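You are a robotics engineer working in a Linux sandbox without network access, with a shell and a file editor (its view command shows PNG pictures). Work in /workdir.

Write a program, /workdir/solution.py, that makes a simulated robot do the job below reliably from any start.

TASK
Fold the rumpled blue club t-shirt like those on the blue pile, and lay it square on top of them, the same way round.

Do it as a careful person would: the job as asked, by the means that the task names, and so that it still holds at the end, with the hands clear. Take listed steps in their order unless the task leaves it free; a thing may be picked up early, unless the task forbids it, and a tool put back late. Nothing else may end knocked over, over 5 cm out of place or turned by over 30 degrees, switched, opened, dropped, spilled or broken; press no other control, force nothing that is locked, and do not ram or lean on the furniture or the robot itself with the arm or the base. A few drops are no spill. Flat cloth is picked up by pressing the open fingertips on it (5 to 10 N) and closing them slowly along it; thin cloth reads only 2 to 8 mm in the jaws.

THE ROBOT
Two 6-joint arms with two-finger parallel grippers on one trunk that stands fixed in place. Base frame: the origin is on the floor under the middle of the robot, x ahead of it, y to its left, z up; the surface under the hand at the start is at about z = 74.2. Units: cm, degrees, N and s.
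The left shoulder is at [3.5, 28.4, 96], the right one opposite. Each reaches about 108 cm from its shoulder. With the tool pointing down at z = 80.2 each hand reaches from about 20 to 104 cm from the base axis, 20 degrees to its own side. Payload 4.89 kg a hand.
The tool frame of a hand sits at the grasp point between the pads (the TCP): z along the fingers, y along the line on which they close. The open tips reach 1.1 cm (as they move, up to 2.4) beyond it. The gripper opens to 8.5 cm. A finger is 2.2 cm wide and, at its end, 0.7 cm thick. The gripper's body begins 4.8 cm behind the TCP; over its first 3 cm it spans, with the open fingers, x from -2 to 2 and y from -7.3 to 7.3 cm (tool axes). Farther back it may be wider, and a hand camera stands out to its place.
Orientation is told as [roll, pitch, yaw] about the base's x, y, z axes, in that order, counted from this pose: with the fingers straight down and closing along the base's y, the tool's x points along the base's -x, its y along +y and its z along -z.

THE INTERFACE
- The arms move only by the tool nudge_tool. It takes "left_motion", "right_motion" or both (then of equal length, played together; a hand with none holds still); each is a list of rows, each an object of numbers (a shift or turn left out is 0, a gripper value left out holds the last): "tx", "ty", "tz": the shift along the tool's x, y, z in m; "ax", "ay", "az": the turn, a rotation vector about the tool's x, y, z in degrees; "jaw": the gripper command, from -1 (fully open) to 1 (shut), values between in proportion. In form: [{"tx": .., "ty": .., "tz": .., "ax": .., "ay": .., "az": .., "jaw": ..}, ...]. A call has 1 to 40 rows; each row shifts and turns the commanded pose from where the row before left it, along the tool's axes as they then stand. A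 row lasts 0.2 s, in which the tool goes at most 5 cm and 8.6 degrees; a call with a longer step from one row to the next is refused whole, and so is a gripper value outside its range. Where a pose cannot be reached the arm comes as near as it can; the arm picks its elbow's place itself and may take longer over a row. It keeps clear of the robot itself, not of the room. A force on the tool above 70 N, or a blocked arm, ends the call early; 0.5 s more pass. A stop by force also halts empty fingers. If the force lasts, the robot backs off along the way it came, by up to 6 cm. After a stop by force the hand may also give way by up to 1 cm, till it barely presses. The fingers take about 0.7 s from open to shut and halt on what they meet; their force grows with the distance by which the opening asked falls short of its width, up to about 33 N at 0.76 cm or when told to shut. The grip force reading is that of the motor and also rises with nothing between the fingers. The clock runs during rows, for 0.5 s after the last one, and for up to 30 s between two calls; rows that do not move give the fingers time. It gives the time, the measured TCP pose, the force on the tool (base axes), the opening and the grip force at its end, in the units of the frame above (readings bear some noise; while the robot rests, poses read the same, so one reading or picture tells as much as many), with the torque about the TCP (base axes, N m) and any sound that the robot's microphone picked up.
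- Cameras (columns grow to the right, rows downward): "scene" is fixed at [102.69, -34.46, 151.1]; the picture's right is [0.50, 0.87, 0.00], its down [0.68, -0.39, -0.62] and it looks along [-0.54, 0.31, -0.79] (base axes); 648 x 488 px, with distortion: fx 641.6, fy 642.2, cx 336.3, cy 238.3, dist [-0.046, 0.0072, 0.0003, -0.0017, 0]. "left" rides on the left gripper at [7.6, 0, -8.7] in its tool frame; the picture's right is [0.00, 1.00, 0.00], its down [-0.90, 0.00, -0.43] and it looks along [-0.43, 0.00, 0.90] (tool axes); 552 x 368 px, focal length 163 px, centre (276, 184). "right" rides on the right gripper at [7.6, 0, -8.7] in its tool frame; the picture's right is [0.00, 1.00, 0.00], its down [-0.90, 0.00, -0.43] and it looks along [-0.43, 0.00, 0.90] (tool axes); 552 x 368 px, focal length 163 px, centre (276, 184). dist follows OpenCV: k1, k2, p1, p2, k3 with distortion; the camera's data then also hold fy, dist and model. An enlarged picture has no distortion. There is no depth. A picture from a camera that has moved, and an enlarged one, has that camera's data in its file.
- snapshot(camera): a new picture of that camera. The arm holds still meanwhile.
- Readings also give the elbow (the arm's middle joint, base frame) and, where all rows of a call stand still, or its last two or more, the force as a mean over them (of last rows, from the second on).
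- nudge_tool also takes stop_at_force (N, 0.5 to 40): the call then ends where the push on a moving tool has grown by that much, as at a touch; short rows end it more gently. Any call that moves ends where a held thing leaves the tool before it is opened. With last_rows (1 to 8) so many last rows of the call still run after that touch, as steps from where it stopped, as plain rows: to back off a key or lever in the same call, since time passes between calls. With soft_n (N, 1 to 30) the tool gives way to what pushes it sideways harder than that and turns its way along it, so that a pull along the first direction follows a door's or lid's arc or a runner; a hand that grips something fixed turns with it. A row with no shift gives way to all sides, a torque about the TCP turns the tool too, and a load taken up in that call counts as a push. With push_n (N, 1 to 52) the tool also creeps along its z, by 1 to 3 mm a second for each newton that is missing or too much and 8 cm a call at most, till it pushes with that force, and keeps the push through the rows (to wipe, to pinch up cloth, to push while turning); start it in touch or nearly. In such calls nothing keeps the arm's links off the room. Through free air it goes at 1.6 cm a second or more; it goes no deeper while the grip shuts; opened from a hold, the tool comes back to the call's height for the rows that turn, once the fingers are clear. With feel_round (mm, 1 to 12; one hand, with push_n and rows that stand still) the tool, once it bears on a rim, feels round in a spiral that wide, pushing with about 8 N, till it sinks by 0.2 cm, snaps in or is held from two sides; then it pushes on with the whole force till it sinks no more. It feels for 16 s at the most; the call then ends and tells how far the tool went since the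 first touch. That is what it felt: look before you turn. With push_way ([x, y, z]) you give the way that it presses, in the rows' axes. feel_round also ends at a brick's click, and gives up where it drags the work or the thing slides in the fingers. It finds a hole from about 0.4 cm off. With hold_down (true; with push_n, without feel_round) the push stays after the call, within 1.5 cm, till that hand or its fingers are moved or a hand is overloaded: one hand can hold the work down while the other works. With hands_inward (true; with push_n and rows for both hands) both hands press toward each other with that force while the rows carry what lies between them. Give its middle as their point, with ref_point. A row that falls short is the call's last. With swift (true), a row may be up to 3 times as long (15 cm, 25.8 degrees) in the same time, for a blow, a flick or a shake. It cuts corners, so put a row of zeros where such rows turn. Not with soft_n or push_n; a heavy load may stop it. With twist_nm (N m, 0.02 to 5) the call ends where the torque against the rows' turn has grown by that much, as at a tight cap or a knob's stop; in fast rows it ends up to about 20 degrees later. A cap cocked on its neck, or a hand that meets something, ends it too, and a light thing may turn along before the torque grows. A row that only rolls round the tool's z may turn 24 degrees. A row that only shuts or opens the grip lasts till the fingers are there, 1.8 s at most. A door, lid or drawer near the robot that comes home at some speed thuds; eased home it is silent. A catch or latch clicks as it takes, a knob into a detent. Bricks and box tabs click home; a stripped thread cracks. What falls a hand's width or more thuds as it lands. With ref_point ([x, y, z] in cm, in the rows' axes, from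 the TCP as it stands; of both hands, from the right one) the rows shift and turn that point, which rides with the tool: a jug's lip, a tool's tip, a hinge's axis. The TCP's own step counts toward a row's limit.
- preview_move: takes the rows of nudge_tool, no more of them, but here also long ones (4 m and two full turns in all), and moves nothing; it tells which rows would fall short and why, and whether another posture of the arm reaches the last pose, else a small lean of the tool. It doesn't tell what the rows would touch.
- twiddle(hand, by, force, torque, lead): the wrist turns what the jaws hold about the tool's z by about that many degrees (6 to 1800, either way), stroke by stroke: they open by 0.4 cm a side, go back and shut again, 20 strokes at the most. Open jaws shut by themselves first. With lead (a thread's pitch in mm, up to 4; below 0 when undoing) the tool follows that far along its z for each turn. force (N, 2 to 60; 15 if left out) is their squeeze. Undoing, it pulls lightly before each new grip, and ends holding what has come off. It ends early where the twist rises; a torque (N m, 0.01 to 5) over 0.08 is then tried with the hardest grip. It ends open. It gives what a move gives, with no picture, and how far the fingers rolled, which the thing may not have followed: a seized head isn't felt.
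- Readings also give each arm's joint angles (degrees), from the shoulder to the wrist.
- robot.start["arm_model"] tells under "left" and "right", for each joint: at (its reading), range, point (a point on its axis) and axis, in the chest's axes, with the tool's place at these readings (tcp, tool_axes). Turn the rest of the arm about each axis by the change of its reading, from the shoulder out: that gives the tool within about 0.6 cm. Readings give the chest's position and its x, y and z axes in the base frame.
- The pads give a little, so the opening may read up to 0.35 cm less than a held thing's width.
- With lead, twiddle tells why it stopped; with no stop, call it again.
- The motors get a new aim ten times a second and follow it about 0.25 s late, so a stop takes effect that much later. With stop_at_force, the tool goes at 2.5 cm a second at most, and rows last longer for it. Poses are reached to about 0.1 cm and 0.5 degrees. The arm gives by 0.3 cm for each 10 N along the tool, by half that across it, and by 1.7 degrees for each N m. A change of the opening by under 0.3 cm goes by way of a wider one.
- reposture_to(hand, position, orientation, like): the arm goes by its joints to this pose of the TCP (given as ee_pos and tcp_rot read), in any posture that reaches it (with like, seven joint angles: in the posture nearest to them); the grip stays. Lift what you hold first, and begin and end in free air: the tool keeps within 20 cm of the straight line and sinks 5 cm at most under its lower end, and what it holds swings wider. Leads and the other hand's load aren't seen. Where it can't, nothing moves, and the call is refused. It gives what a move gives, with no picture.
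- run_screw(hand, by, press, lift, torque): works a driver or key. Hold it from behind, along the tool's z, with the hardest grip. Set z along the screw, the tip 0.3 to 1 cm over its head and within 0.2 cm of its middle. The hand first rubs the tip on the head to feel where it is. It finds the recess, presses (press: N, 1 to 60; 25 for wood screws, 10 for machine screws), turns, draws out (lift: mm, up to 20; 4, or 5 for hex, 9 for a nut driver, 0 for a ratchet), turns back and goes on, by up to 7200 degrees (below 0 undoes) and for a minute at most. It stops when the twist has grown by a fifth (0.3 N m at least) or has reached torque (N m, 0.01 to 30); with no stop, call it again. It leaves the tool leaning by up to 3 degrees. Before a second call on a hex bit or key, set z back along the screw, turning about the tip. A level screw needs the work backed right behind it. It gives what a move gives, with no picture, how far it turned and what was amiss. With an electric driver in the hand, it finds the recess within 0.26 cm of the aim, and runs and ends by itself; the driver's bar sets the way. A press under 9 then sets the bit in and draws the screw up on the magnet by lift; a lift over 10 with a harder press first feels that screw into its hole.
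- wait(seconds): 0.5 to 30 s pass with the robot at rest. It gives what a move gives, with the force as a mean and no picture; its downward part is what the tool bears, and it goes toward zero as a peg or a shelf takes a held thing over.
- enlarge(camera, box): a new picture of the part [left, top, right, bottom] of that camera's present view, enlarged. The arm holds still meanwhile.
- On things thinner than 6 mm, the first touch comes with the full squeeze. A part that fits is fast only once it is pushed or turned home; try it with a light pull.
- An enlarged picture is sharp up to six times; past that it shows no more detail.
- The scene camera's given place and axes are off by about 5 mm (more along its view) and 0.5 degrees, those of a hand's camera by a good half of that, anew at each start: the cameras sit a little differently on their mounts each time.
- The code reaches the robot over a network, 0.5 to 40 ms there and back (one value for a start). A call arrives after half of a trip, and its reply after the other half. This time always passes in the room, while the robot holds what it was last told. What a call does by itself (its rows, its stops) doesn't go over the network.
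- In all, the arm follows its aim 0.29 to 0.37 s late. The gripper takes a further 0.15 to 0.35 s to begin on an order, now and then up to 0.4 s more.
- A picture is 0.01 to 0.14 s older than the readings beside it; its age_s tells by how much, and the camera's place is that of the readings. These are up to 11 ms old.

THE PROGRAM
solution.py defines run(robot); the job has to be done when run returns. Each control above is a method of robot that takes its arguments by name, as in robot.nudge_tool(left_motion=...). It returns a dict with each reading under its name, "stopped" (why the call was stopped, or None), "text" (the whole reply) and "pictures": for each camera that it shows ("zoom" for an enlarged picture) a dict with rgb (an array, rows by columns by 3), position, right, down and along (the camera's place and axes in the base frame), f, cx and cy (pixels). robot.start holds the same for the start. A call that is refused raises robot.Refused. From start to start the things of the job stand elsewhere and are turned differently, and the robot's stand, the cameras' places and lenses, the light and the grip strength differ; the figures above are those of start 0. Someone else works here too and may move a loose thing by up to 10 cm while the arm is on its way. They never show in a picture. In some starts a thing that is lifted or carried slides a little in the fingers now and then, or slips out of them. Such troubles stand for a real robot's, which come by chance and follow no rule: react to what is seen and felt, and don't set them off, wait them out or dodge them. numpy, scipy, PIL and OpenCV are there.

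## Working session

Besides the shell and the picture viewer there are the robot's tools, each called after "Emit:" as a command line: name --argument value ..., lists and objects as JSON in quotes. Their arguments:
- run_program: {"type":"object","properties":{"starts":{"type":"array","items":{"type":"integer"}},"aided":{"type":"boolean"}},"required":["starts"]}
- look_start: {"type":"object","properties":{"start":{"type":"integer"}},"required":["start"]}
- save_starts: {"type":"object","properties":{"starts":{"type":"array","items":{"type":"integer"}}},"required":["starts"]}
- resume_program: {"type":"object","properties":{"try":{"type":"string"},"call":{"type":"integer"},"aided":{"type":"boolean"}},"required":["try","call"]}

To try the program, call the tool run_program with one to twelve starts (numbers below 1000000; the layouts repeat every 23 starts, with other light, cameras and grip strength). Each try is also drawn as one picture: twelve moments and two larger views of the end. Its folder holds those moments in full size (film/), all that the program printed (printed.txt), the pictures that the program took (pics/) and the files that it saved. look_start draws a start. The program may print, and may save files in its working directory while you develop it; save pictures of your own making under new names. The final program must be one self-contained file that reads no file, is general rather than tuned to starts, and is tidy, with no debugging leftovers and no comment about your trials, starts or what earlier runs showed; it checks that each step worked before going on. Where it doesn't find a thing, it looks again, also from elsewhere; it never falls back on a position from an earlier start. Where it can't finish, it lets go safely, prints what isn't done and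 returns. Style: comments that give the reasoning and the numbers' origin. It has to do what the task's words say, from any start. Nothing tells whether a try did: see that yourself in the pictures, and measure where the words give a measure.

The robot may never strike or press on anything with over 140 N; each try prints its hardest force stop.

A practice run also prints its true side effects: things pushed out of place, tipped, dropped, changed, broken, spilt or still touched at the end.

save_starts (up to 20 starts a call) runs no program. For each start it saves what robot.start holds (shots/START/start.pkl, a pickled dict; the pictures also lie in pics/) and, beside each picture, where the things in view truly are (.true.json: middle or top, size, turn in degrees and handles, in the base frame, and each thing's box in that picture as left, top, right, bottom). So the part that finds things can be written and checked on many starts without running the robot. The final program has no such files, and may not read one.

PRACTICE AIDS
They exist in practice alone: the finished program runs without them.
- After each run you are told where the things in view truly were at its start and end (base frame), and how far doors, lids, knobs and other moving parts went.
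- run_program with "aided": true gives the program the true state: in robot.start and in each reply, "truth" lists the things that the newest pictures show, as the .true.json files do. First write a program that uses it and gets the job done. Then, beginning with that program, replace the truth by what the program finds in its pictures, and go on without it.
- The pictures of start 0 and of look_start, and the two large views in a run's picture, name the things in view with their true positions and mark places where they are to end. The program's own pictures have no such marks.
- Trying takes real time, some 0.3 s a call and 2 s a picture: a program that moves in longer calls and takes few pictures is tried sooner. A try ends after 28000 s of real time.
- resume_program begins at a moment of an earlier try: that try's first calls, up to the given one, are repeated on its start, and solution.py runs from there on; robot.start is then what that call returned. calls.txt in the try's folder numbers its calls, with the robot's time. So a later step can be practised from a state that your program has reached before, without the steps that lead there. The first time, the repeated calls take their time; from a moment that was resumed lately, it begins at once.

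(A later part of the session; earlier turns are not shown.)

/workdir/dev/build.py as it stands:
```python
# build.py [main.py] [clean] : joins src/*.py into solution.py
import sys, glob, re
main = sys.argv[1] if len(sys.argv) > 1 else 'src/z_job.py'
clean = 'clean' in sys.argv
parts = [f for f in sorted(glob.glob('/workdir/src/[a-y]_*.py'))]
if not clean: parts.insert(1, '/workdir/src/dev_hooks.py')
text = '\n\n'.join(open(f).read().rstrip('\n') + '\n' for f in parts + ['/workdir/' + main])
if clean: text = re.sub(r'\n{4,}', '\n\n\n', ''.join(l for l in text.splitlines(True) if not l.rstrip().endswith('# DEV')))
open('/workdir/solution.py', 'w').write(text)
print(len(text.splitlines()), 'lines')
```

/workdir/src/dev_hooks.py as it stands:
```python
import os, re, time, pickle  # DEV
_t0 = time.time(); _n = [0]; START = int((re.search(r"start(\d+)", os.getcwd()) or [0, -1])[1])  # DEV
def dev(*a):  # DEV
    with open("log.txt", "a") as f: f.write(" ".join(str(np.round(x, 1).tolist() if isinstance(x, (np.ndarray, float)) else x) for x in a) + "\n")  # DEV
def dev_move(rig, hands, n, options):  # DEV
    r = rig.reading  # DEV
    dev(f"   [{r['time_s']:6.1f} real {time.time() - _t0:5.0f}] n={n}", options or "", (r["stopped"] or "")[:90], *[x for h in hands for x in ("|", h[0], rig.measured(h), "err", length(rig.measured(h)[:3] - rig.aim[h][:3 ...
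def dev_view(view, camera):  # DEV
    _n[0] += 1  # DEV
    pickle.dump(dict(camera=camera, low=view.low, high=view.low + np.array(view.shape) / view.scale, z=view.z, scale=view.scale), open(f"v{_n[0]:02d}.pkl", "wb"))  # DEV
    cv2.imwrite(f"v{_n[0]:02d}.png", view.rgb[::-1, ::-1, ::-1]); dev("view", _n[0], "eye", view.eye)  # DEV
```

View /workdir/dev/m.png

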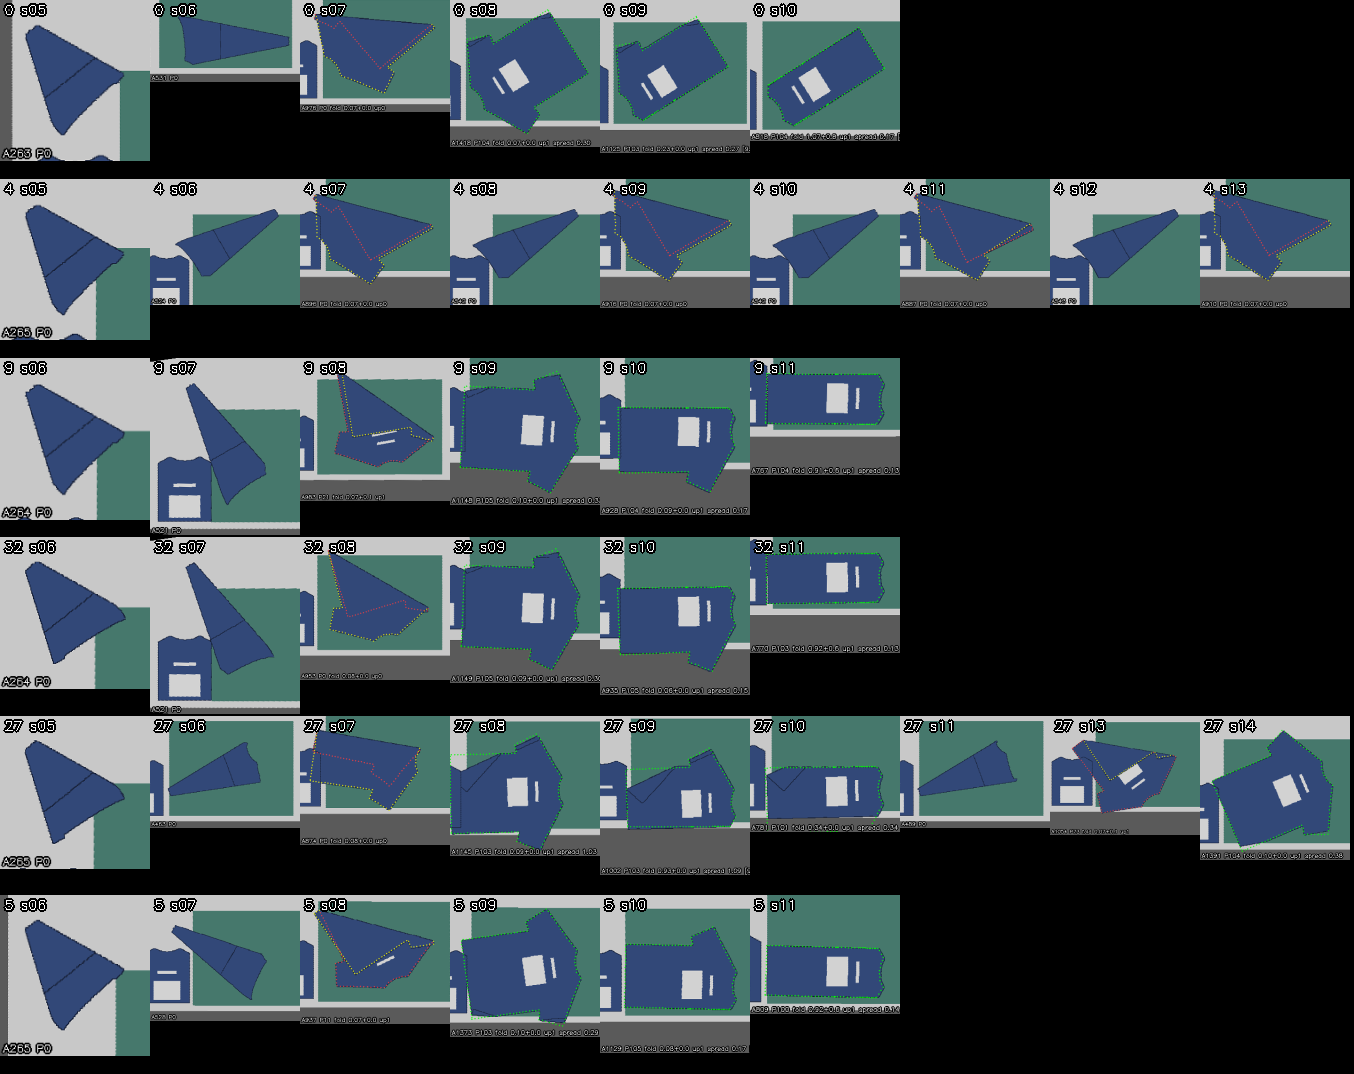

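```bash
cd /workdir && ls && ls src dev && python3 dev/build.py && wc -l solution.py && cat src/z_job.py
```

```text
dev
pics
runs
shots
solution.py
src
start0
dev:
__pycache__
build.py
col.py
ed.py
exp.py
fake.py
grid.py
lib.py
m.png
m1.png
m2.png
mont.py
off.py
reach.py
sheet.py
sheet0.png
sheet1.png
sheet2.png
sheet3.png
sheet4.png
t.py
vis.py
x_survey.py

src:
a_head.py
b_arms.py
c_eyes.py
d_shirt.py
dev_hooks.py
e_bench.py
f_holds.py
g_hands.py
z_job.py
1456 lines
1456 solution.py
# ---------------------------------------------------------------- the job

CUFF = vec(9.8, 20.0)       # pinch points, about 2 cm within the edges
CORNER = vec(-20.2, 13.7)
HANG = 54.0                 # the shirt's longest diagonal is 52 cm


def crease_points(side):
    return np.array([(17.6, CREASE), (HEM + 2, CREASE)]) * [1, side]


class Job:
    def __init__(self, robot):
        self.rig = Rig(robot)
        self.hands = Hands(self.rig)
        self.library = FoldLibrary()
        self.history = []

    def run(self):
        self.bench = Bench(self.rig)
        cloth = self.bench.heap
        for _ in range(9):  # DEV
            try:
                if self.step(cloth):
                    return
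            except Mishap as mishap:
                dev("MISHAP", mishap)  # DEV
                self.history.append("mishap")
                self.recover()
            cloth = self.bench.find_shirt()

    def step(self, cloth):
        """Do the most advanced thing that the shirt's present state allows."""
        spread = fit_spread(cloth)
        folds = fit_fold(cloth, self.library) if cloth.area > 620 else []
        dev_state(cloth, spread, folds)  # DEV
        if spread and spread.misfit < 1.1:
            if len(spread.creases) == 2:
                return self.stack(cloth, spread)
            if self.tuck(cloth, spread):
                return False
        known = folds[0] if folds and folds[0].misfit + folds[0].doubt < 1.55 else None
        if known and self.history[-3:] != ["flank"] * 3 and self.take_flank(cloth, known):
            return False
        if self.history[-1:] == ["trail"] and self.take_ends(cloth):
            return False
        self.take_tip(cloth, known)
        return False

    def begin(self, name, outline):
        self.history.append(name)
        self.bench.expected = bounds(outline, 6)
        dev("STEP", name)  # DEV

    def recover(self):
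        """After a mishap, set down whatever is still held."""
        rig, hands = self.rig, self.hands
        still = [h for h in hands.holding if rig.width(h) >= HELD]
        low = all(rig.aim[h][2] < TABLE + 5 for h in still)
        if len(still) == 1 and not low:
            for hand in set(hands.holding) - set(still):
                rig.travel({hand: rig.idle(hand)}, 3.5)
            hands.holding = still
            self.trail_alone(still[0])
        elif hands.holding:
            hands.release(vec(0, 0))

    def take_tip(self, cloth, known):
        """Hang the shirt from one corner, which shakes out any tangle, and trail it."""
        middle = cloth.points.mean(0)
        options = [(length(corner - middle) + 12 * sharp, point, corner - point)
                   for corner, point, sharp in cloth.tips()]
        if known:
            for side in (1, -1):
                point, hidden = self.landmark(cloth, known, CORNER * [1, side])
                options.append((60 - 10 * hidden, point, point - middle))
        best = None
        for hand in HANDS:
            lay, cost = plan_trail(self.bench, hand)
            for worth, point, way in options:
                turn = wrap(bearing(lay.ways) - bearing(way))
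                grips = choose_grips(self.rig, {hand: point}, way, 90, {hand: (lay.ends, 0)})
                if grips and point[0] > 1 - RIM:
                    score = cost + grips[1] - worth
                    if best is None or score < best[0]:
                        best = score, hand, grips[0]
        if best is None:
            raise Stuck("the shirt is out of reach")
        _, hand, grips = best
        dev("tip", hand, grips[hand], best[0])  # DEV
        self.hands.pinch(grips, 3.5)
        self.trail_alone(hand)

    def trail_alone(self, hand):
        lay, _ = plan_trail(self.bench, hand)
        self.begin("trail", lay.place(grid([0, 50], [-11, 11])))
        here, start = self.rig.aim[hand][:2], lay.place([50, 0])[0]
        # Turn so that the jaws close across the cone, as far as the wrist allows.
        turn = (bearing(lay.ways) - self.rig.aim[hand][3] + 90) % 180 - 90
        self.hands.carry([(0.7 * here + 0.3 * start, TABLE + 38, 0), (start, TABLE + HANG, turn)])
        self.hands.trail(lay, 46)

    def take_ends(self, cloth):
        """Take the trailed shirt by its two ends and spread it between the hands."""
        pairs = [(length(a[0] - b[0]) + 4 * (a[2] + b[2]), a[1], b[1])
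                 for a, b in itertools.permutations(cloth.tips(), 2) if length(a[0] - b[0]) > 28]
        # Held by its ends, it hangs about 31 cm deep; the corner down there and one of the ends
        # are to be pinched next.
        outline = lambda span: np.array([(depth, side * (span / 2 + 1 - depth / 4))
                                         for depth in range(0, 33, 8) for side in (-1, 1)])
        plan = lambda span: plan_pair(self.bench, span, True, outline(span), 31,
                                      [np.array([(1, side * span / 2), (31, side * 9)]) for side in (1, -1)],
                                      0.4)[0]
        lay = plan(47)
        best = None
        for worth, left, right in sorted(pairs, key=lambda pair: -pair[0])[:12]:
            grips = self.grips_for(left, right, 80, lay, 47)
            if grips and (best is None or 0.3 * grips[1] - worth < best[0]):
                best = 0.3 * grips[1] - worth, grips[0]
        if best is None:
            return False
        self.begin("ends", lay.place(outline(50)))
        self.hands.pinch(best[1], 3.0)
        self.lift_pair(lay, 32, 46)
        self.hands.stretch(53)
        lay = plan(self.hands.span())
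        self.hands.trail(lay, 33, self.turn_to(lay))
        return True

    def turn_to(self, lay, line=None):
        """How far the hands' line has to turn to lie across this lay."""
        wanted = across(lay.ways) * np.sign(lay.ways[0])
        return wrap(bearing(wanted) - bearing(self.hands.line() if line is None else line))

    def grips_for(self, left, right, slack, lay, span):
        line = unit(left - right)
        turn = self.turn_to(lay, line)
        if abs(turn) > 115 or min(left[0], right[0]) < 1 - RIM:
            return None
        spoke = turned(line, turn) * span / 2
        ends = dict(left=(lay.ends + spoke, turn), right=(lay.ends - spoke, turn))
        return choose_grips(self.rig, dict(left=left, right=right), line, slack, ends)

    def lift_pair(self, lay, depth, height):
        """Up until the shirt hangs free, and over to where the lay begins."""
        here = np.mean(list(self.hands.places().values()), 0)
        start, turn = lay.place([depth + 5, 0])[0], self.turn_to(lay)
        over = 0.5 * here + 0.5 * lay.place([depth / 2, 0])[0]
        self.hands.carry([(over, TABLE + 0.7 * height, 0.5 * turn), (start, TABLE + height, turn)])

    def landmark(self, cloth, fold, point):
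        """Where to pinch this point of the pattern, and whether another layer is in the way
        (0: no, 1: one lies beneath, 2: one lies on top or the point is not found)."""
        place = fold.where(point)
        rim = np.abs(fold.beyond(point)) < 4        # at the fold's end both layers are the same spot
        out = unit(place - fold.where(0.9 * point))
        near = cloth.near(place, 6)
        if not len(near):
            return place, 2
        clearance = fold.clearance(point)[0]
        if rim or clearance > -2.5 or cloth.distance(place)[0] > -1:
            corner = near[np.argmax(near @ out - 0.5 * np.abs((near - place) @ across(out)))]
            place = cloth.near(corner, 3.4).mean(0)
        if rim or clearance > 1:
            return place, 0
        return place, 1 if (fold.beyond(point) > 0) == fold.flap_on_top else 2

    def take_flank(self, cloth, fold):
        """Hold the shirt by the cuff and the hem corner of one side. No cloth lies beyond that
        line, so it hangs in one layer and can be laid flat, if need be the other side up."""
        options = []
        for side, order, outward in itertools.product((1, -1), (1, -1), (True, False)):
            held = (np.array([CUFF, CORNER]) * [1, side])[::order]
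            (left, left_hidden), (right, right_hidden) = (self.landmark(cloth, fold, p) for p in held)
            if max(left_hidden, right_hidden) == 2 or length(left - right) < 20:
                continue
            # Seen from above, does the body lie on the robot's side of the hands, face up?
            body_near = across(held[0] - held[1]) @ -held[0] > 0
            face_up = (body_near == fold.face_up) == outward
            hang = hanging(*held)
            later = ([crease_points(1), crease_points(-1)] if face_up
                     else [np.array([CUFF * [1, 0.8], CORNER]) * [1, -side]])
            span = length(held[0] - held[1])
            lay, cost = plan_pair(self.bench, span, outward, hang(PATTERN.edge[::5]), 32,
                                  [hang(pair) for pair in later])
            grips = lay and self.grips_for(left, right, 80, lay, span)
            dev("  flank", side, order, outward, "up", face_up, "hidden", left_hidden, right_hidden, "lay", cost, "grips", grips and grips[1])  # DEV
            if grips and cost < 25:
                cost += grips[1] + 8 * (left_hidden + right_hidden) + (0 if face_up else 20)
                options.append((cost, grips[0], lay, lay.place(hang(PATTERN.edge) * [1, 1 if outward else -1])))
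        if not options:
            return False
        _, grips, lay, outline = min(options, key=lambda option: option[0])
        dev("lay", lay.ends, bearing(lay.ways))  # DEV
        self.begin("flank", outline)
        self.hands.pinch(grips, 3.0)
        self.lift_pair(lay, 38, 44)
        self.hands.stretch(38)
        self.hands.trail(lay, 38, self.turn_to(lay))
        return True

    def crease_ends(self, cloth, spread, side):
        """The two places to pinch for this side's crease, 2 cm within the cloth's ends."""
        x = np.arange(HEM - 4, NECK + 4, 0.2)
        y = np.full_like(x, CREASE)
        if -side in spread.creases:     # parallel to the first crease, for an even width
            y = 2 * CREASE - spread.crease(-side, x)
        line = spread.place(np.c_[x, side * y])
        within = np.flatnonzero(cloth.distance(line) < 0)
        return line[[within[-1] - 10, within[0] + 10]]

    def tuck(self, cloth, spread):
        """Lift one side by its crease line until the flap hangs, and trail it back, so that
        the flap comes to lie underneath."""
        options = []
        for side in {1, -1} - set(spread.creases):
            ends = self.crease_ends(cloth, spread, side)
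            left, right = ends[np.argsort(-ends[:, 1])]
            out = turned(vec(0, side), spread.angle)
            middle, line = ends.mean(0), unit(left - right)
            moves = np.array([(0.0, 0, 0)])
            if not spread.creases:      # the first tuck may draw the shirt to a better place
                moves = grid(np.arange(0, 14, 1.0), np.arange(-6, 7, 1.5), np.arange(-12, 13, 3))
                moves = moves[np.abs(moves[:, 1]) + np.abs(moves[:, 2]) / 3 <= 0.7 * moves[:, 0]]
            lays = Lay(middle + moves[:, :1] * out + moves[:, 1:2] * line,
                       heading(bearing(out) + moves[:, 2]))
            behind = lambda points: (points - middle) @ np.c_[-out, across(out)]
            cost = 0.1 * moves[:, 0] + pair_strain(self.bench, lays.place(behind(ends)))
            if not spread.creases:
                cost += pair_strain(self.bench, lays.place(behind(spread.place(crease_points(-side)))))
                cost += lays.spill(self.bench, np.abs(behind(spread.outline()[::5])) * [1, 0]
                                   + behind(spread.outline()[::5]) * [0, 1])
            k = np.argmin(cost)
            spokes = lays.some(k).place(behind(np.array([left, right])))
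            grips = min(left[0], right[0]) > 1.5 - RIM and choose_grips(
                self.rig, dict(left=left, right=right), line, 20,
                {h: (spoke, moves[k, 2]) for h, spoke in zip(HANDS, spokes)})
            dev("  tuck", side, moves[k], cost[k], grips and grips[1])  # DEV
            if grips:
                options.append((cost[k] + grips[1], grips[0], out, lays.ends[k] - middle, moves[k, 2]))
        if not options:
            return False
        _, grips, out, shift, turn = min(options, key=lambda option: option[0])
        self.begin("tuck", np.vstack([spread.outline(), spread.outline() + shift]))
        self.hands.pinch(grips, 2.6)
        here = np.mean(list(self.hands.places().values()), 0)
        height = 13.5 if spread.creases else 16
        arc = [(4, 6), (9, 0.85 * height), (height - 1, height), (7, 9.5), (3.5, 4.5)]
        self.hands.carry([(here - back * out, TABLE + z, 0) for back, z in arc]
                         + [(here + shift - 0.8 * out, TABLE + 1.2, turn)], step=3.5)
        self.hands.release(turned(out, turn))
        return True

    def stack(self, cloth, spread):
        """Lift the strip by its middle, which folds it in half, and trail it onto the pile."""
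        bench = self.bench
        pile = bench.pile = bench.find_pile(bench.pile.place([NECK - PACK[0] / 2, 0]))
        x = NECK - PACK[0] + 0.5
        point = spread.place([x, (spread.crease(1, x) - spread.crease(-1, x)) / 2])
        turn = wrap(pile.angle - spread.angle)
        lay = Lay(pile.place([NECK - PACK[0] + 1, 0]), -heading(pile.angle))
        options = [choose_grips(self.rig, {h: point}, heading(spread.angle + 90), 0, {h: (lay.ends, turn)})
                   for h in HANDS]
        grips = min((o for o in options if o), key=lambda option: option[1])[0]
        self.begin("stack", bench.pile_outline(0))
        self.hands.pinch(grips, 3.5)
        start = lay.place([25, 0])[0]
        self.hands.carry([(point, TABLE + 29, 0), (start, PILE_TOP + 26, turn)])
        self.rig.robot.snapshot(camera="scene")  # DEV
        self.hands.trail(lay, 21, floor=PILE_TOP)
        look(self.rig, *bounds(bench.pile_outline(0), 9), PILE_TOP + 1.5, 8)
        return True


def dev_state(cloth, spread, folds):  # DEV
    v = cloth.view; im = np.ascontiguousarray(v.rgb[::-1, ::-1, ::-1])  # DEV
    px = lambda p: np.int32(np.array(v.shape)[::-1] - 1 - v.cells(p)[:, ::-1])  # DEV
    text = f"A{cloth.area:.0f} P{cloth.print_area:.0f}"  # DEV
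    if folds: text += f" fold {folds[0].misfit:.2f}+{folds[0].doubt:.1f} up{folds[0].face_up:d}"  # DEV
    if spread: text += f" spread {spread.misfit:.2f} " + " ".join(str(c.round(1)) for c in spread.creases.values())  # DEV
    if spread and spread.misfit < 1.1:  # DEV
        for q in px(spread.outline()): cv2.circle(im, tuple(q), 1, (0, 255, 0), -1)  # DEV
    elif folds:  # DEV
        for q, t in zip(px(folds[0].where(PATTERN.edge)), (folds[0].beyond(PATTERN.edge) > 0) == folds[0].flap_on_top): cv2.circle(im, tuple(q), 1, (0, 255, 255) if t else (60, 60, 255), -1)  # DEV
    cv2.putText(im, text, (3, im.shape[0] - 5), 0, .4, (0, 0, 0), 3); cv2.putText(im, text, (3, im.shape[0] - 5), 0, .4, (255, 255, 255), 1)  # DEV
    cv2.imwrite(f"s{_n[0]:02d}.png", im); dev("STATE", _n[0], text)  # DEV


def run(robot):
    job = Job(robot)
    try:
        job.run()
    except (Stuck, Mishap) as trouble:
        print("Not done:", trouble)
```

```bash
cd /workdir && cat src/a_head.py src/b_arms.py src/c_eyes.py
```

```text
"""Fold the rumpled club t-shirt and lay it square on the blue pile.

Units are cm, degrees and N.
"""
import itertools

import cv2
import numpy as np
from scipy import ndimage, optimize
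from scipy.spatial.transform import Rotation

HANDS = ("left", "right")
TABLE = 74.2                # height of the mat, as the task gives it
PILE_TOP = TABLE + 4.0      # two folded shirts of 2 cm each


def vec(*numbers):
    return np.array(numbers, float)


def unit(v):
    return v / max(np.linalg.norm(v), 1e-9)


def heading(degrees):
    a = np.radians(degrees)
    return np.stack([np.cos(a), np.sin(a)], -1)


def bearing(v):
    return np.degrees(np.arctan2(v[..., 1], v[..., 0]))


def wrap(degrees):
    return (degrees + 180) % 360 - 180


def across(v):
    """The vector turned a quarter turn to the left."""
    return np.stack([-v[..., 1], v[..., 0]], -1)


def turned(points, degrees):
    c, s = heading(degrees)
    return points @ np.array([[c, s], [-s, c]])


def length(v):
    return np.linalg.norm(v, axis=-1)


def grid(*axes):
    """All combinations of the given values, one to a row."""
    return np.stack(np.meshgrid(*axes, indexing="ij"), -1).reshape(-1, len(axes)).astype(float)


class Mishap(Exception):
    """A step did not go as planned; the shirt has to be looked at again."""


class Stuck(Exception):
    """The job cannot go on."""
# ---------------------------------------------------------------- the arms
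# A pose is [x, y, z, yaw, lean x, lean y]: the point between the shut fingertips, the turn of
# the upright tool, and how far the fingers then slant towards x and y. Such poses can be
# blended linearly. The jaws close across the yaw; the camera sits against it.

TIP = 2.4                               # shut fingertips beyond the TCP
UPRIGHT = np.diag([-1.0, 1.0, -1.0])    # the tool's axes at no turn
CAMERA = vec(7.6, 0, -8.7 - TIP)        # from the fingertips, in tool axes
# From robot.start["arm_model"]: upper arm, forearm, side step, wrist, wrist to fingertips.
UPPER, FORE, OFFSET, WRIST, TOOL = 42.5, 39.2, 13.4, 10.0, 24.2 + TIP
SPAN = (20.0, UPPER + FORE - 1.2)       # shoulder to wrist, short of folded up and of straight
# Corners of the gripper's body, of the camera and of the flange, from the fingertips.
SHELL = np.vstack([grid([-2, 2], [-5, 5], [-7.2]), grid([10], [-2.5, 2.5], [-9.5, -13]),
                   grid([-4.5, 4.5], [-4.5, 4.5], [-14])])


def tool_axes(poses):
    poses = np.atleast_2d(poses)
    zero = np.zeros(len(poses))
    lean = Rotation.from_rotvec(np.c_[poses[:, 5], -poses[:, 4], zero], degrees=True)
    yaw = Rotation.from_rotvec(np.c_[zero, zero, poses[:, 3]], degrees=True)
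    return (lean * yaw).as_matrix() @ UPRIGHT


def raised(pose, by):
    return pose + vec(0, 0, by, 0, 0, 0)


class Arm:
    """What one arm can reach, worked out for many poses at once."""

    def __init__(self, side, root):
        self.side, self.root = side, root
        self.ground = lambda points: TABLE

    def distance(self, points):
        return length(points[..., :2] - self.root[:2])

    def solve(self, poses):
        """The elbow-up posture for each pose, and whether it is within the joints' ranges."""
        poses = np.atleast_2d(poses)
        axes = tool_axes(poses)
        tool = axes[:, :, 2]
        hub = poses[:, :3] - TOOL * tool - self.root
        radius = np.maximum(length(hub[:, :2]), OFFSET + 1e-6)
        swing = bearing(hub) + self.side * np.degrees(np.arcsin(OFFSET / radius))
        out = np.c_[heading(swing), np.zeros(len(poses))]
        link = np.cross(tool, np.c_[across(out), np.zeros(len(poses))])
        bent = length(link)             # near 0 the wrist is singular
        link /= np.maximum(bent, 1e-6)[:, None]
        wrist = hub - WRIST * link
        ahead = np.sum(wrist * out, 1)
        span = np.hypot(ahead, wrist[:, 2])
        cosine = (span ** 2 + UPPER ** 2 - FORE ** 2) / (2 * span * UPPER)
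        lift = np.arctan2(wrist[:, 2], ahead) + np.arccos(np.clip(cosine, -1, 1))
        up = vec(0, 0, 1)
        elbow = UPPER * (np.cos(lift)[:, None] * out + np.sin(lift)[:, None] * up)
        fore_end = ahead[:, None] * out + wrist[:, 2:] * up
        joints = np.stack([elbow, fore_end, wrist, hub], 1) + self.root
        # The last joint's turn, counted on past 180 degrees as the pose's yaw is.
        roll = np.degrees(np.arctan2(np.sum(np.cross(link, axes[:, :, 0]) * tool, 1),
                                     -np.sum(link * axes[:, :, 0], 1)))
        rough = poses[:, 3] - self.facing(poses)
        roll = rough + wrap(roll - rough)
        within = ((span > SPAN[0]) & (span < SPAN[1]) & (ahead > 8) & (radius > OFFSET + 6)
                  & (bent > 0.35) & (np.abs(roll) < 168))
        return axes, joints, within

    def facing(self, poses):
        """The yaw at which the last joint stands about in the middle of its range."""
        return bearing(poses[..., :2] - self.root[:2]) + self.side * 12

    def unwound(self, poses):
        """The same poses, with the yaw counted from that middle."""
        poses = np.array(poses, float)
        middle = self.facing(poses)
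        poses[..., 3] = middle + wrap(poses[..., 3] - middle)
        return poses

    def fits(self, poses):
        """Within reach, with the gripper's body and camera clear of the table and the pile."""
        poses = np.atleast_2d(poses)
        axes, _, within = self.solve(poses)
        shell = poses[:, None, :3] + np.einsum("nij,kj->nki", axes, SHELL)
        return within & np.all(shell[..., 2] > self.ground(shell[..., :2]) + 1.2, 1)

    def reaching(self, pose):
        """The pose, slanted outwards as little as its reach needs, and failing that drawn in."""
        if self.fits(pose)[0]:
            return pose
        out = unit(pose[:2] - self.root[:2])
        for shifts in ([0], sorted(range(-40, 25), key=abs)):
            options = grid(shifts, np.arange(0, 72, 3))
            poses = np.tile(pose, (len(options), 1))
            poses[:, :2] += options[:, :1] * out
            poses[:, 4:] = options[:, 1:] * out
            middle = self.facing(poses)
            poses[:, 3] = np.clip(poses[:, 3], middle - 160, middle + 160)
            good = self.fits(poses)
            if good.any():
                return poses[np.argmax(good)]
        raise Mishap("a pose is out of reach")

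    def balls(self, poses):
        """Centres and radii of balls that cover the hand, the wrist and the forearm."""
        poses = np.atleast_2d(poses)
        axes, joints, _ = self.solve(poses)
        on_hand = np.array([[0, 0, -3], [0, 0, -9], CAMERA, [0, 0, -15], [0, 0, -21]])
        hand = poses[:, None, :3] + np.einsum("nij,kj->nki", axes, on_hand)
        forearm = [joints[:, :1] + k * (joints[:, 1:2] - joints[:, :1]) for k in (0.25, 0.5, 0.75)]
        centres = np.concatenate([hand, joints] + forearm, 1)
        return centres, vec(4, 6, 4, 5, 5.5, 8, 7, 7, 7, 6, 6, 6)


class Rig:
    """The robot's arms and cameras, in a working frame that can be laid on the mat."""

    def __init__(self, robot):
        self.robot, self.reading = robot, robot.start
        self.opening = {h: robot.start[h + "_grip_width"] for h in HANDS}
        self.set_frame(vec(0, 0), 0)

    def set_frame(self, origin, angle):
        self.origin = vec(*origin, 0)
        self.turn = Rotation.from_euler("z", -angle, degrees=True).as_matrix()
        start = self.robot.start
        self.arms = {}
        for hand, side in zip(HANDS, (1, -1)):
            root = vec(*start["chest position"]) + start["arm_model"][hand]["point"][0]
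            self.arms[hand] = Arm(side, self.local(root))
        self.aim = {h: self.arms[h].unwound(self.measured(h)) for h in HANDS}

    def local(self, point):
        return self.turn @ (np.asarray(point, float) - self.origin)

    def measured(self, hand):
        turn = Rotation.from_euler("xyz", self.reading[hand + "_tcp_rot"], degrees=True)
        axes = self.turn @ turn.as_matrix() @ UPRIGHT
        tool = axes[:, 2]
        lean = unit(tool[:2]) * np.degrees(np.arccos(np.clip(-tool[2], -1, 1)))
        upright = Rotation.from_rotvec([-lean[1], lean[0], 0], degrees=True).as_matrix() @ axes
        return vec(*self.local(self.reading[hand + "_ee_pos"]) + TIP * tool,
                   bearing(-upright[:, 0]), *lean)

    def force(self, hand):
        return self.turn @ self.reading[hand + "_wrist_force"]

    def width(self, hand):
        return self.reading[hand + "_grip_width"]

    def idle(self, hand):
        """Beside the trunk and well above the table, out of the other hand's view and way."""
        arm = self.arms[hand]
        place = self.local([38, 56 * arm.side, 108])
        return arm.unwound(vec(*place, bearing(self.turn[:, 0]), 0, 0))

    def gap(self, left, right):
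        """The least room between the two arms, for each pair of poses."""
        (a, radii), (b, _) = self.arms["left"].balls(left), self.arms["right"].balls(right)
        room = length(a[:, :, None] - b[:, None]) - radii[:, None] - radii
        return room.min((1, 2))

    def rows(self, hand, start, end, count, opening):
        poses = np.linspace(start, end, count + 1)
        axes = tool_axes(poses)
        shifts = np.diff(poses[:, :3] - TIP * axes[:, :, 2], axis=0) / 100
        shifts = np.einsum("nji,nj->ni", axes[:-1], shifts)
        turns = Rotation.from_matrix(axes[:-1].transpose(0, 2, 1) @ axes[1:]).as_rotvec(True)
        rows = [dict(zip(("tx", "ty", "tz", "ax", "ay", "az"), map(float, row)))
                for row in np.c_[shifts, turns].round(6)]
        if opening is not None:
            widths = np.linspace(self.opening[hand], opening, count + 1)[1:]
            for row, width in zip(rows, widths):
                row["jaw"] = float(np.clip(1 - width / 4.25, -1, 1))
            self.opening[hand] = opening
        return rows

    def move(self, *legs, **options):
        """Play legs in one go. A leg gives poses by hand, and may give "opening" (of these
        hands' jaws, in cm), "step" (cm a row) and "rows" (the least number of them).
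        Returns why the robot stopped early, if it did."""
        hands = [h for h in HANDS if any(h in leg for leg in legs)]
        rows = {h: [] for h in hands}
        for leg in legs:
            ends = {h: leg.get(h, self.aim[h]) for h in hands}
            count = leg.get("rows", 1)
            for hand, end in ends.items():
                change = end - self.aim[hand]
                turn = abs(change[3]) + length(change[4:])
                shift = length(change[:3]) + TIP * np.radians(length(change[4:]))
                count = max(count, int(np.ceil(max(shift / leg.get("step", 4.9), turn / 8.5))))
            for hand, end in ends.items():
                opening = leg.get("opening") if hand in leg else None
                rows[hand] += self.rows(hand, self.aim[hand], end, count, opening)
                self.aim[hand] = end
        for first in range(0, len(rows[hands[0]]), 40):
            motions = {h + "_motion": rows[h][first:first + 40] for h in hands}
            self.reading = self.robot.nudge_tool(**motions, **options)
            if self.reading["stopped"]:
                break
        dev_move(self, hands, len(rows[hands[0]]), options)  # DEV
        stopped = self.reading["stopped"]
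        for hand in hands:
            pose, aim = self.measured(hand), self.aim[hand]
            pose[3] = aim[3] + wrap(pose[3] - aim[3])
            if not stopped and length(pose[:3] - aim[:3]) > 2.0:
                stopped = "fell short"
            # Rows are relative, so small errors add up; only a loaded arm is off its aim.
            if stopped or "push_n" in options or length(self.force(hand)) < 2.5:
                self.aim[hand] = pose
        return stopped

    def route(self, hand, end):
        """Waypoints through free air: up, across and down."""
        arm, start = self.arms[hand], self.aim[hand]
        ends = np.array([start, end])
        ends[:, 2] = np.maximum(ends[:, 2], TABLE + 11)     # over the pile and the heap
        return np.array([start] + [arm.reaching(p) for p in np.linspace(*ends, 5)] + [end])

    def travel(self, ends, opening=None):
        """Empty hands to their poses; together if they keep apart, else one after the other."""
        routes = {h: self.route(h, ends[h]) if h in ends else np.tile(self.aim[h], (7, 1))
                  for h in HANDS}
        left, right = routes["left"], routes["right"]
        stay = lambda pose: np.tile(pose, (6, 1))
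        orders = [(left, right),
                  (np.vstack([left, stay(left[-1])]), np.vstack([stay(right[0]), right])),
                  (np.vstack([stay(left[0]), left]), np.vstack([right, stay(right[-1])]))]
        rooms = [min(self.gap(a[1:], b[1:]).min(), 3.0) for a, b in orders]
        if max(rooms) < -1:
            raise Mishap("the arms would meet")
        poses = dict(zip(HANDS, orders[int(np.argmax(rooms))]))
        legs = [{h: poses[h][k] for h in ends} for k in range(1, len(poses["left"]))
                if any(length(poses[h][k] - poses[h][k - 1]) > 0.01 for h in ends)]
        legs = legs or [dict(ends)]
        legs[min(1, len(legs) - 1)]["opening"] = opening
        stopped = self.move(*legs)
        if stopped:
            raise Mishap("on the way: " + stopped)

    def camera(self, picture):
        """A picture with its camera's place and axes in the working frame."""
        axes = {k: self.turn @ picture[k] for k in ("right", "down", "along")}
        return dict(picture, position=self.local(picture["position"]), **axes)
# ---------------------------------------------------------------- pictures

CLEAR_ROWS = 200        # in a hand camera's picture the fingers begin below this row


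def project(camera, points):
    offset = np.asarray(points, float) - camera["position"]
    depth = np.maximum(offset @ camera["along"], 1e-3)
    return np.stack([camera["cx"] + camera["f"] * (offset @ camera["right"]) / depth,
                     camera["cy"] + camera["f"] * (offset @ camera["down"]) / depth], -1)


def at_height(points, z):
    return np.concatenate([points, np.full(points.shape[:-1] + (1,), z)], -1)


def hand_camera(pose):
    """Where the hand's camera would be at this pose (the task's figures for its mount)."""
    axes = tool_axes(pose)[0]
    return dict(position=pose[:3] + axes @ CAMERA, right=axes[:, 1], f=163, cx=276, cy=184,
                down=axes @ vec(-0.9, 0, -0.43), along=axes @ vec(-0.43, 0, 0.9))


def corners(low, high):
    return np.array([low, [high[0], low[1]], high, [low[0], high[1]]], float)


def disc(radius):
    size = 2 * int(round(radius)) + 1
    return cv2.getStructuringElement(cv2.MORPH_ELLIPSE, (size, size))


def morph(mask, kind, radius):
    return cv2.morphologyEx(mask.astype(np.uint8), kind, disc(radius)).astype(bool)


class Chart:
    """A raster over a rectangle of the table; rows run along x and columns along y."""

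    def __init__(self, low, high, scale):
        self.low, self.scale = np.asarray(low, float), scale
        self.shape = tuple(np.ceil((high - self.low) * scale).astype(int))

    def points(self):
        return self.place(np.moveaxis(np.indices(self.shape), 0, -1))

    def place(self, cells):
        return self.low + (cells + 0.5) / self.scale

    def cells(self, points):
        return (points - self.low) * self.scale - 0.5

    def read(self, raster, points):
        where = np.moveaxis(self.cells(np.atleast_2d(points)), -1, 0)
        return ndimage.map_coordinates(raster, where, order=1, mode="nearest", output=float)

    def fill(self, polygon):
        mask = np.zeros(self.shape, np.uint8)
        cv2.fillPoly(mask, [np.int32(self.cells(polygon)[:, ::-1] * 16)], 1, shift=4)
        return mask.astype(bool)

    def outside(self, mask):
        """Signed distance from the mask's edge in cm, negative within."""
        distance = ndimage.distance_transform_edt
        return np.where(mask, 0.5 - distance(mask), distance(~mask) - 0.5) / self.scale

    def outline(self, mask):
        found, _ = cv2.findContours(mask.astype(np.uint8), cv2.RETR_EXTERNAL, cv2.CHAIN_APPROX_NONE)
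        return self.place(max(found, key=len)[:, 0, ::-1])

    def patches(self, mask, least):
        """The mask's connected parts of at least this many square cm, largest first."""
        labels, _ = ndimage.label(mask)
        areas = np.bincount(labels.ravel())[1:] / self.scale ** 2
        return [labels == k + 1 for k in np.argsort(-areas) if areas[k] >= least]


def hull(points):
    return cv2.convexHull(np.float32(points))[:, 0].astype(float)


class View(Chart):
    """A picture laid flat on a level plane, and its colours."""

    def __init__(self, camera, low, high, z, scale, last_row=None):
        super().__init__(low, high, scale)
        self.eye, self.z = camera["position"], z
        pixels = np.float32(project(camera, at_height(self.points(), z)) - 0.5)
        rows, columns = camera["rgb"].shape[:2]
        self.seen = np.all((pixels >= 0) & (pixels <= [columns - 1, last_row or rows - 1]), -1)
        pixels[~self.seen] = -9
        self.rgb = cv2.remap(camera["rgb"], pixels, None, cv2.INTER_CUBIC)
        smooth = cv2.GaussianBlur(np.float32(self.rgb), (0, 0), 0.8) + 2
        # Logs of colour ratios do not depend on shade. Red against green is about -0.5 on the
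        # mat, -0.35 on the shirt and 0 on the table; blue against green -0.1, 0.45 and 0.05.
        red, blue = np.log(smooth[..., 0] / smooth[..., 1]), np.log(smooth[..., 2] / smooth[..., 1])
        self.green = self.seen & (red < -0.28) & (blue < 0.16) & (smooth[..., 1] > 30)
        if self.green.sum() > 60 * scale ** 2:      # the mat tells this camera's colour cast
            red -= np.median(red[self.green]) + 0.52
            blue -= np.median(blue[self.green]) + 0.10
        self.shade = np.log(smooth.sum(-1))
        self.blue = self.seen & (blue > 0.19) & (blue - red > 0.42)
        self.yellow = self.seen & (red > 0) & (blue < -0.35)
        self.pale = self.seen & ~self.blue & (red > -0.22) & (smooth[..., 1] > 50)

    def hidden_by(self, polygon, top):
        """The part of this view that is covered by an upright block."""
        stretch = (self.eye[2] - self.z) / (self.eye[2] - top)
        return self.fill(hull(np.vstack([polygon, self.eye[:2] + (polygon - self.eye[:2]) * stretch])))


def viewpoint(arm, low, high):
    """The pose from which the camera sees the rectangle most nearly from above, and how far
    off its middle that is. The picture is clear from 23 degrees behind the fingers' line to 31
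    ahead of it, and far wider sideways."""
    middle = (low + high) / 2
    height = max(26.0, 1.02 * (high - low)[0], 0.45 * (high - low)[1])
    inward = unit(arm.root[:2] - middle)
    for offset in sorted(range(-30, 70, 3), key=abs):
        eye = middle + offset * inward
        angles = np.degrees(np.arctan2(vec(low[0], high[0]) - eye[0], height))
        sideways = np.degrees(np.arctan2(middle[1] - eye[1], height))
        for roll in (0, 0.5, 1):
            pose = vec(0, 0, 0, 0, angles.mean() - 4, roll * sideways)
            pose[:3] = vec(*eye, TABLE + height) - tool_axes(pose)[0] @ CAMERA
            pose = arm.unwound(pose)
            if arm.fits(pose)[0]:
                return pose, abs(offset)
    return None, np.inf


def look(rig, low, high, z=TABLE, scale=5):
    """A view of the rectangle, by the hand that is placed better, with the other out of it."""
    options = {h: viewpoint(rig.arms[h], low, high) for h in HANDS}
    hand = min(HANDS, key=lambda h: options[h][1] + 0.1 * rig.arms[h].distance((low + high) / 2))
    if options[hand][0] is None:
        raise Stuck("no hand can look there")
    rig.travel({h: options[h][0] if h == hand else rig.idle(h) for h in HANDS})
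    return glance(rig, hand, low, high, z, scale)


def glance(rig, hand, low, high, z, scale):
    """A view of the rectangle from where the hand is."""
    pixels = project(hand_camera(rig.aim[hand]), at_height(corners(low, high), z))
    first = np.clip(pixels.min(0) - 3, 0, [512, CLEAR_ROWS - 40])
    last = np.clip(pixels.max(0) + 3, first + 30, [552, CLEAR_ROWS])
    reply = rig.robot.enlarge(camera=hand, box=[int(k) for k in (*first, *last)])
    camera = rig.camera(reply["pictures"]["zoom"])
    last_row = camera["cy"] + (CLEAR_ROWS - 184) * camera["f"] / 163
    view = View(camera, low, high, z, scale, min(last_row, len(camera["rgb"]) - 1))
    dev_view(view, camera)  # DEV
    return view
```

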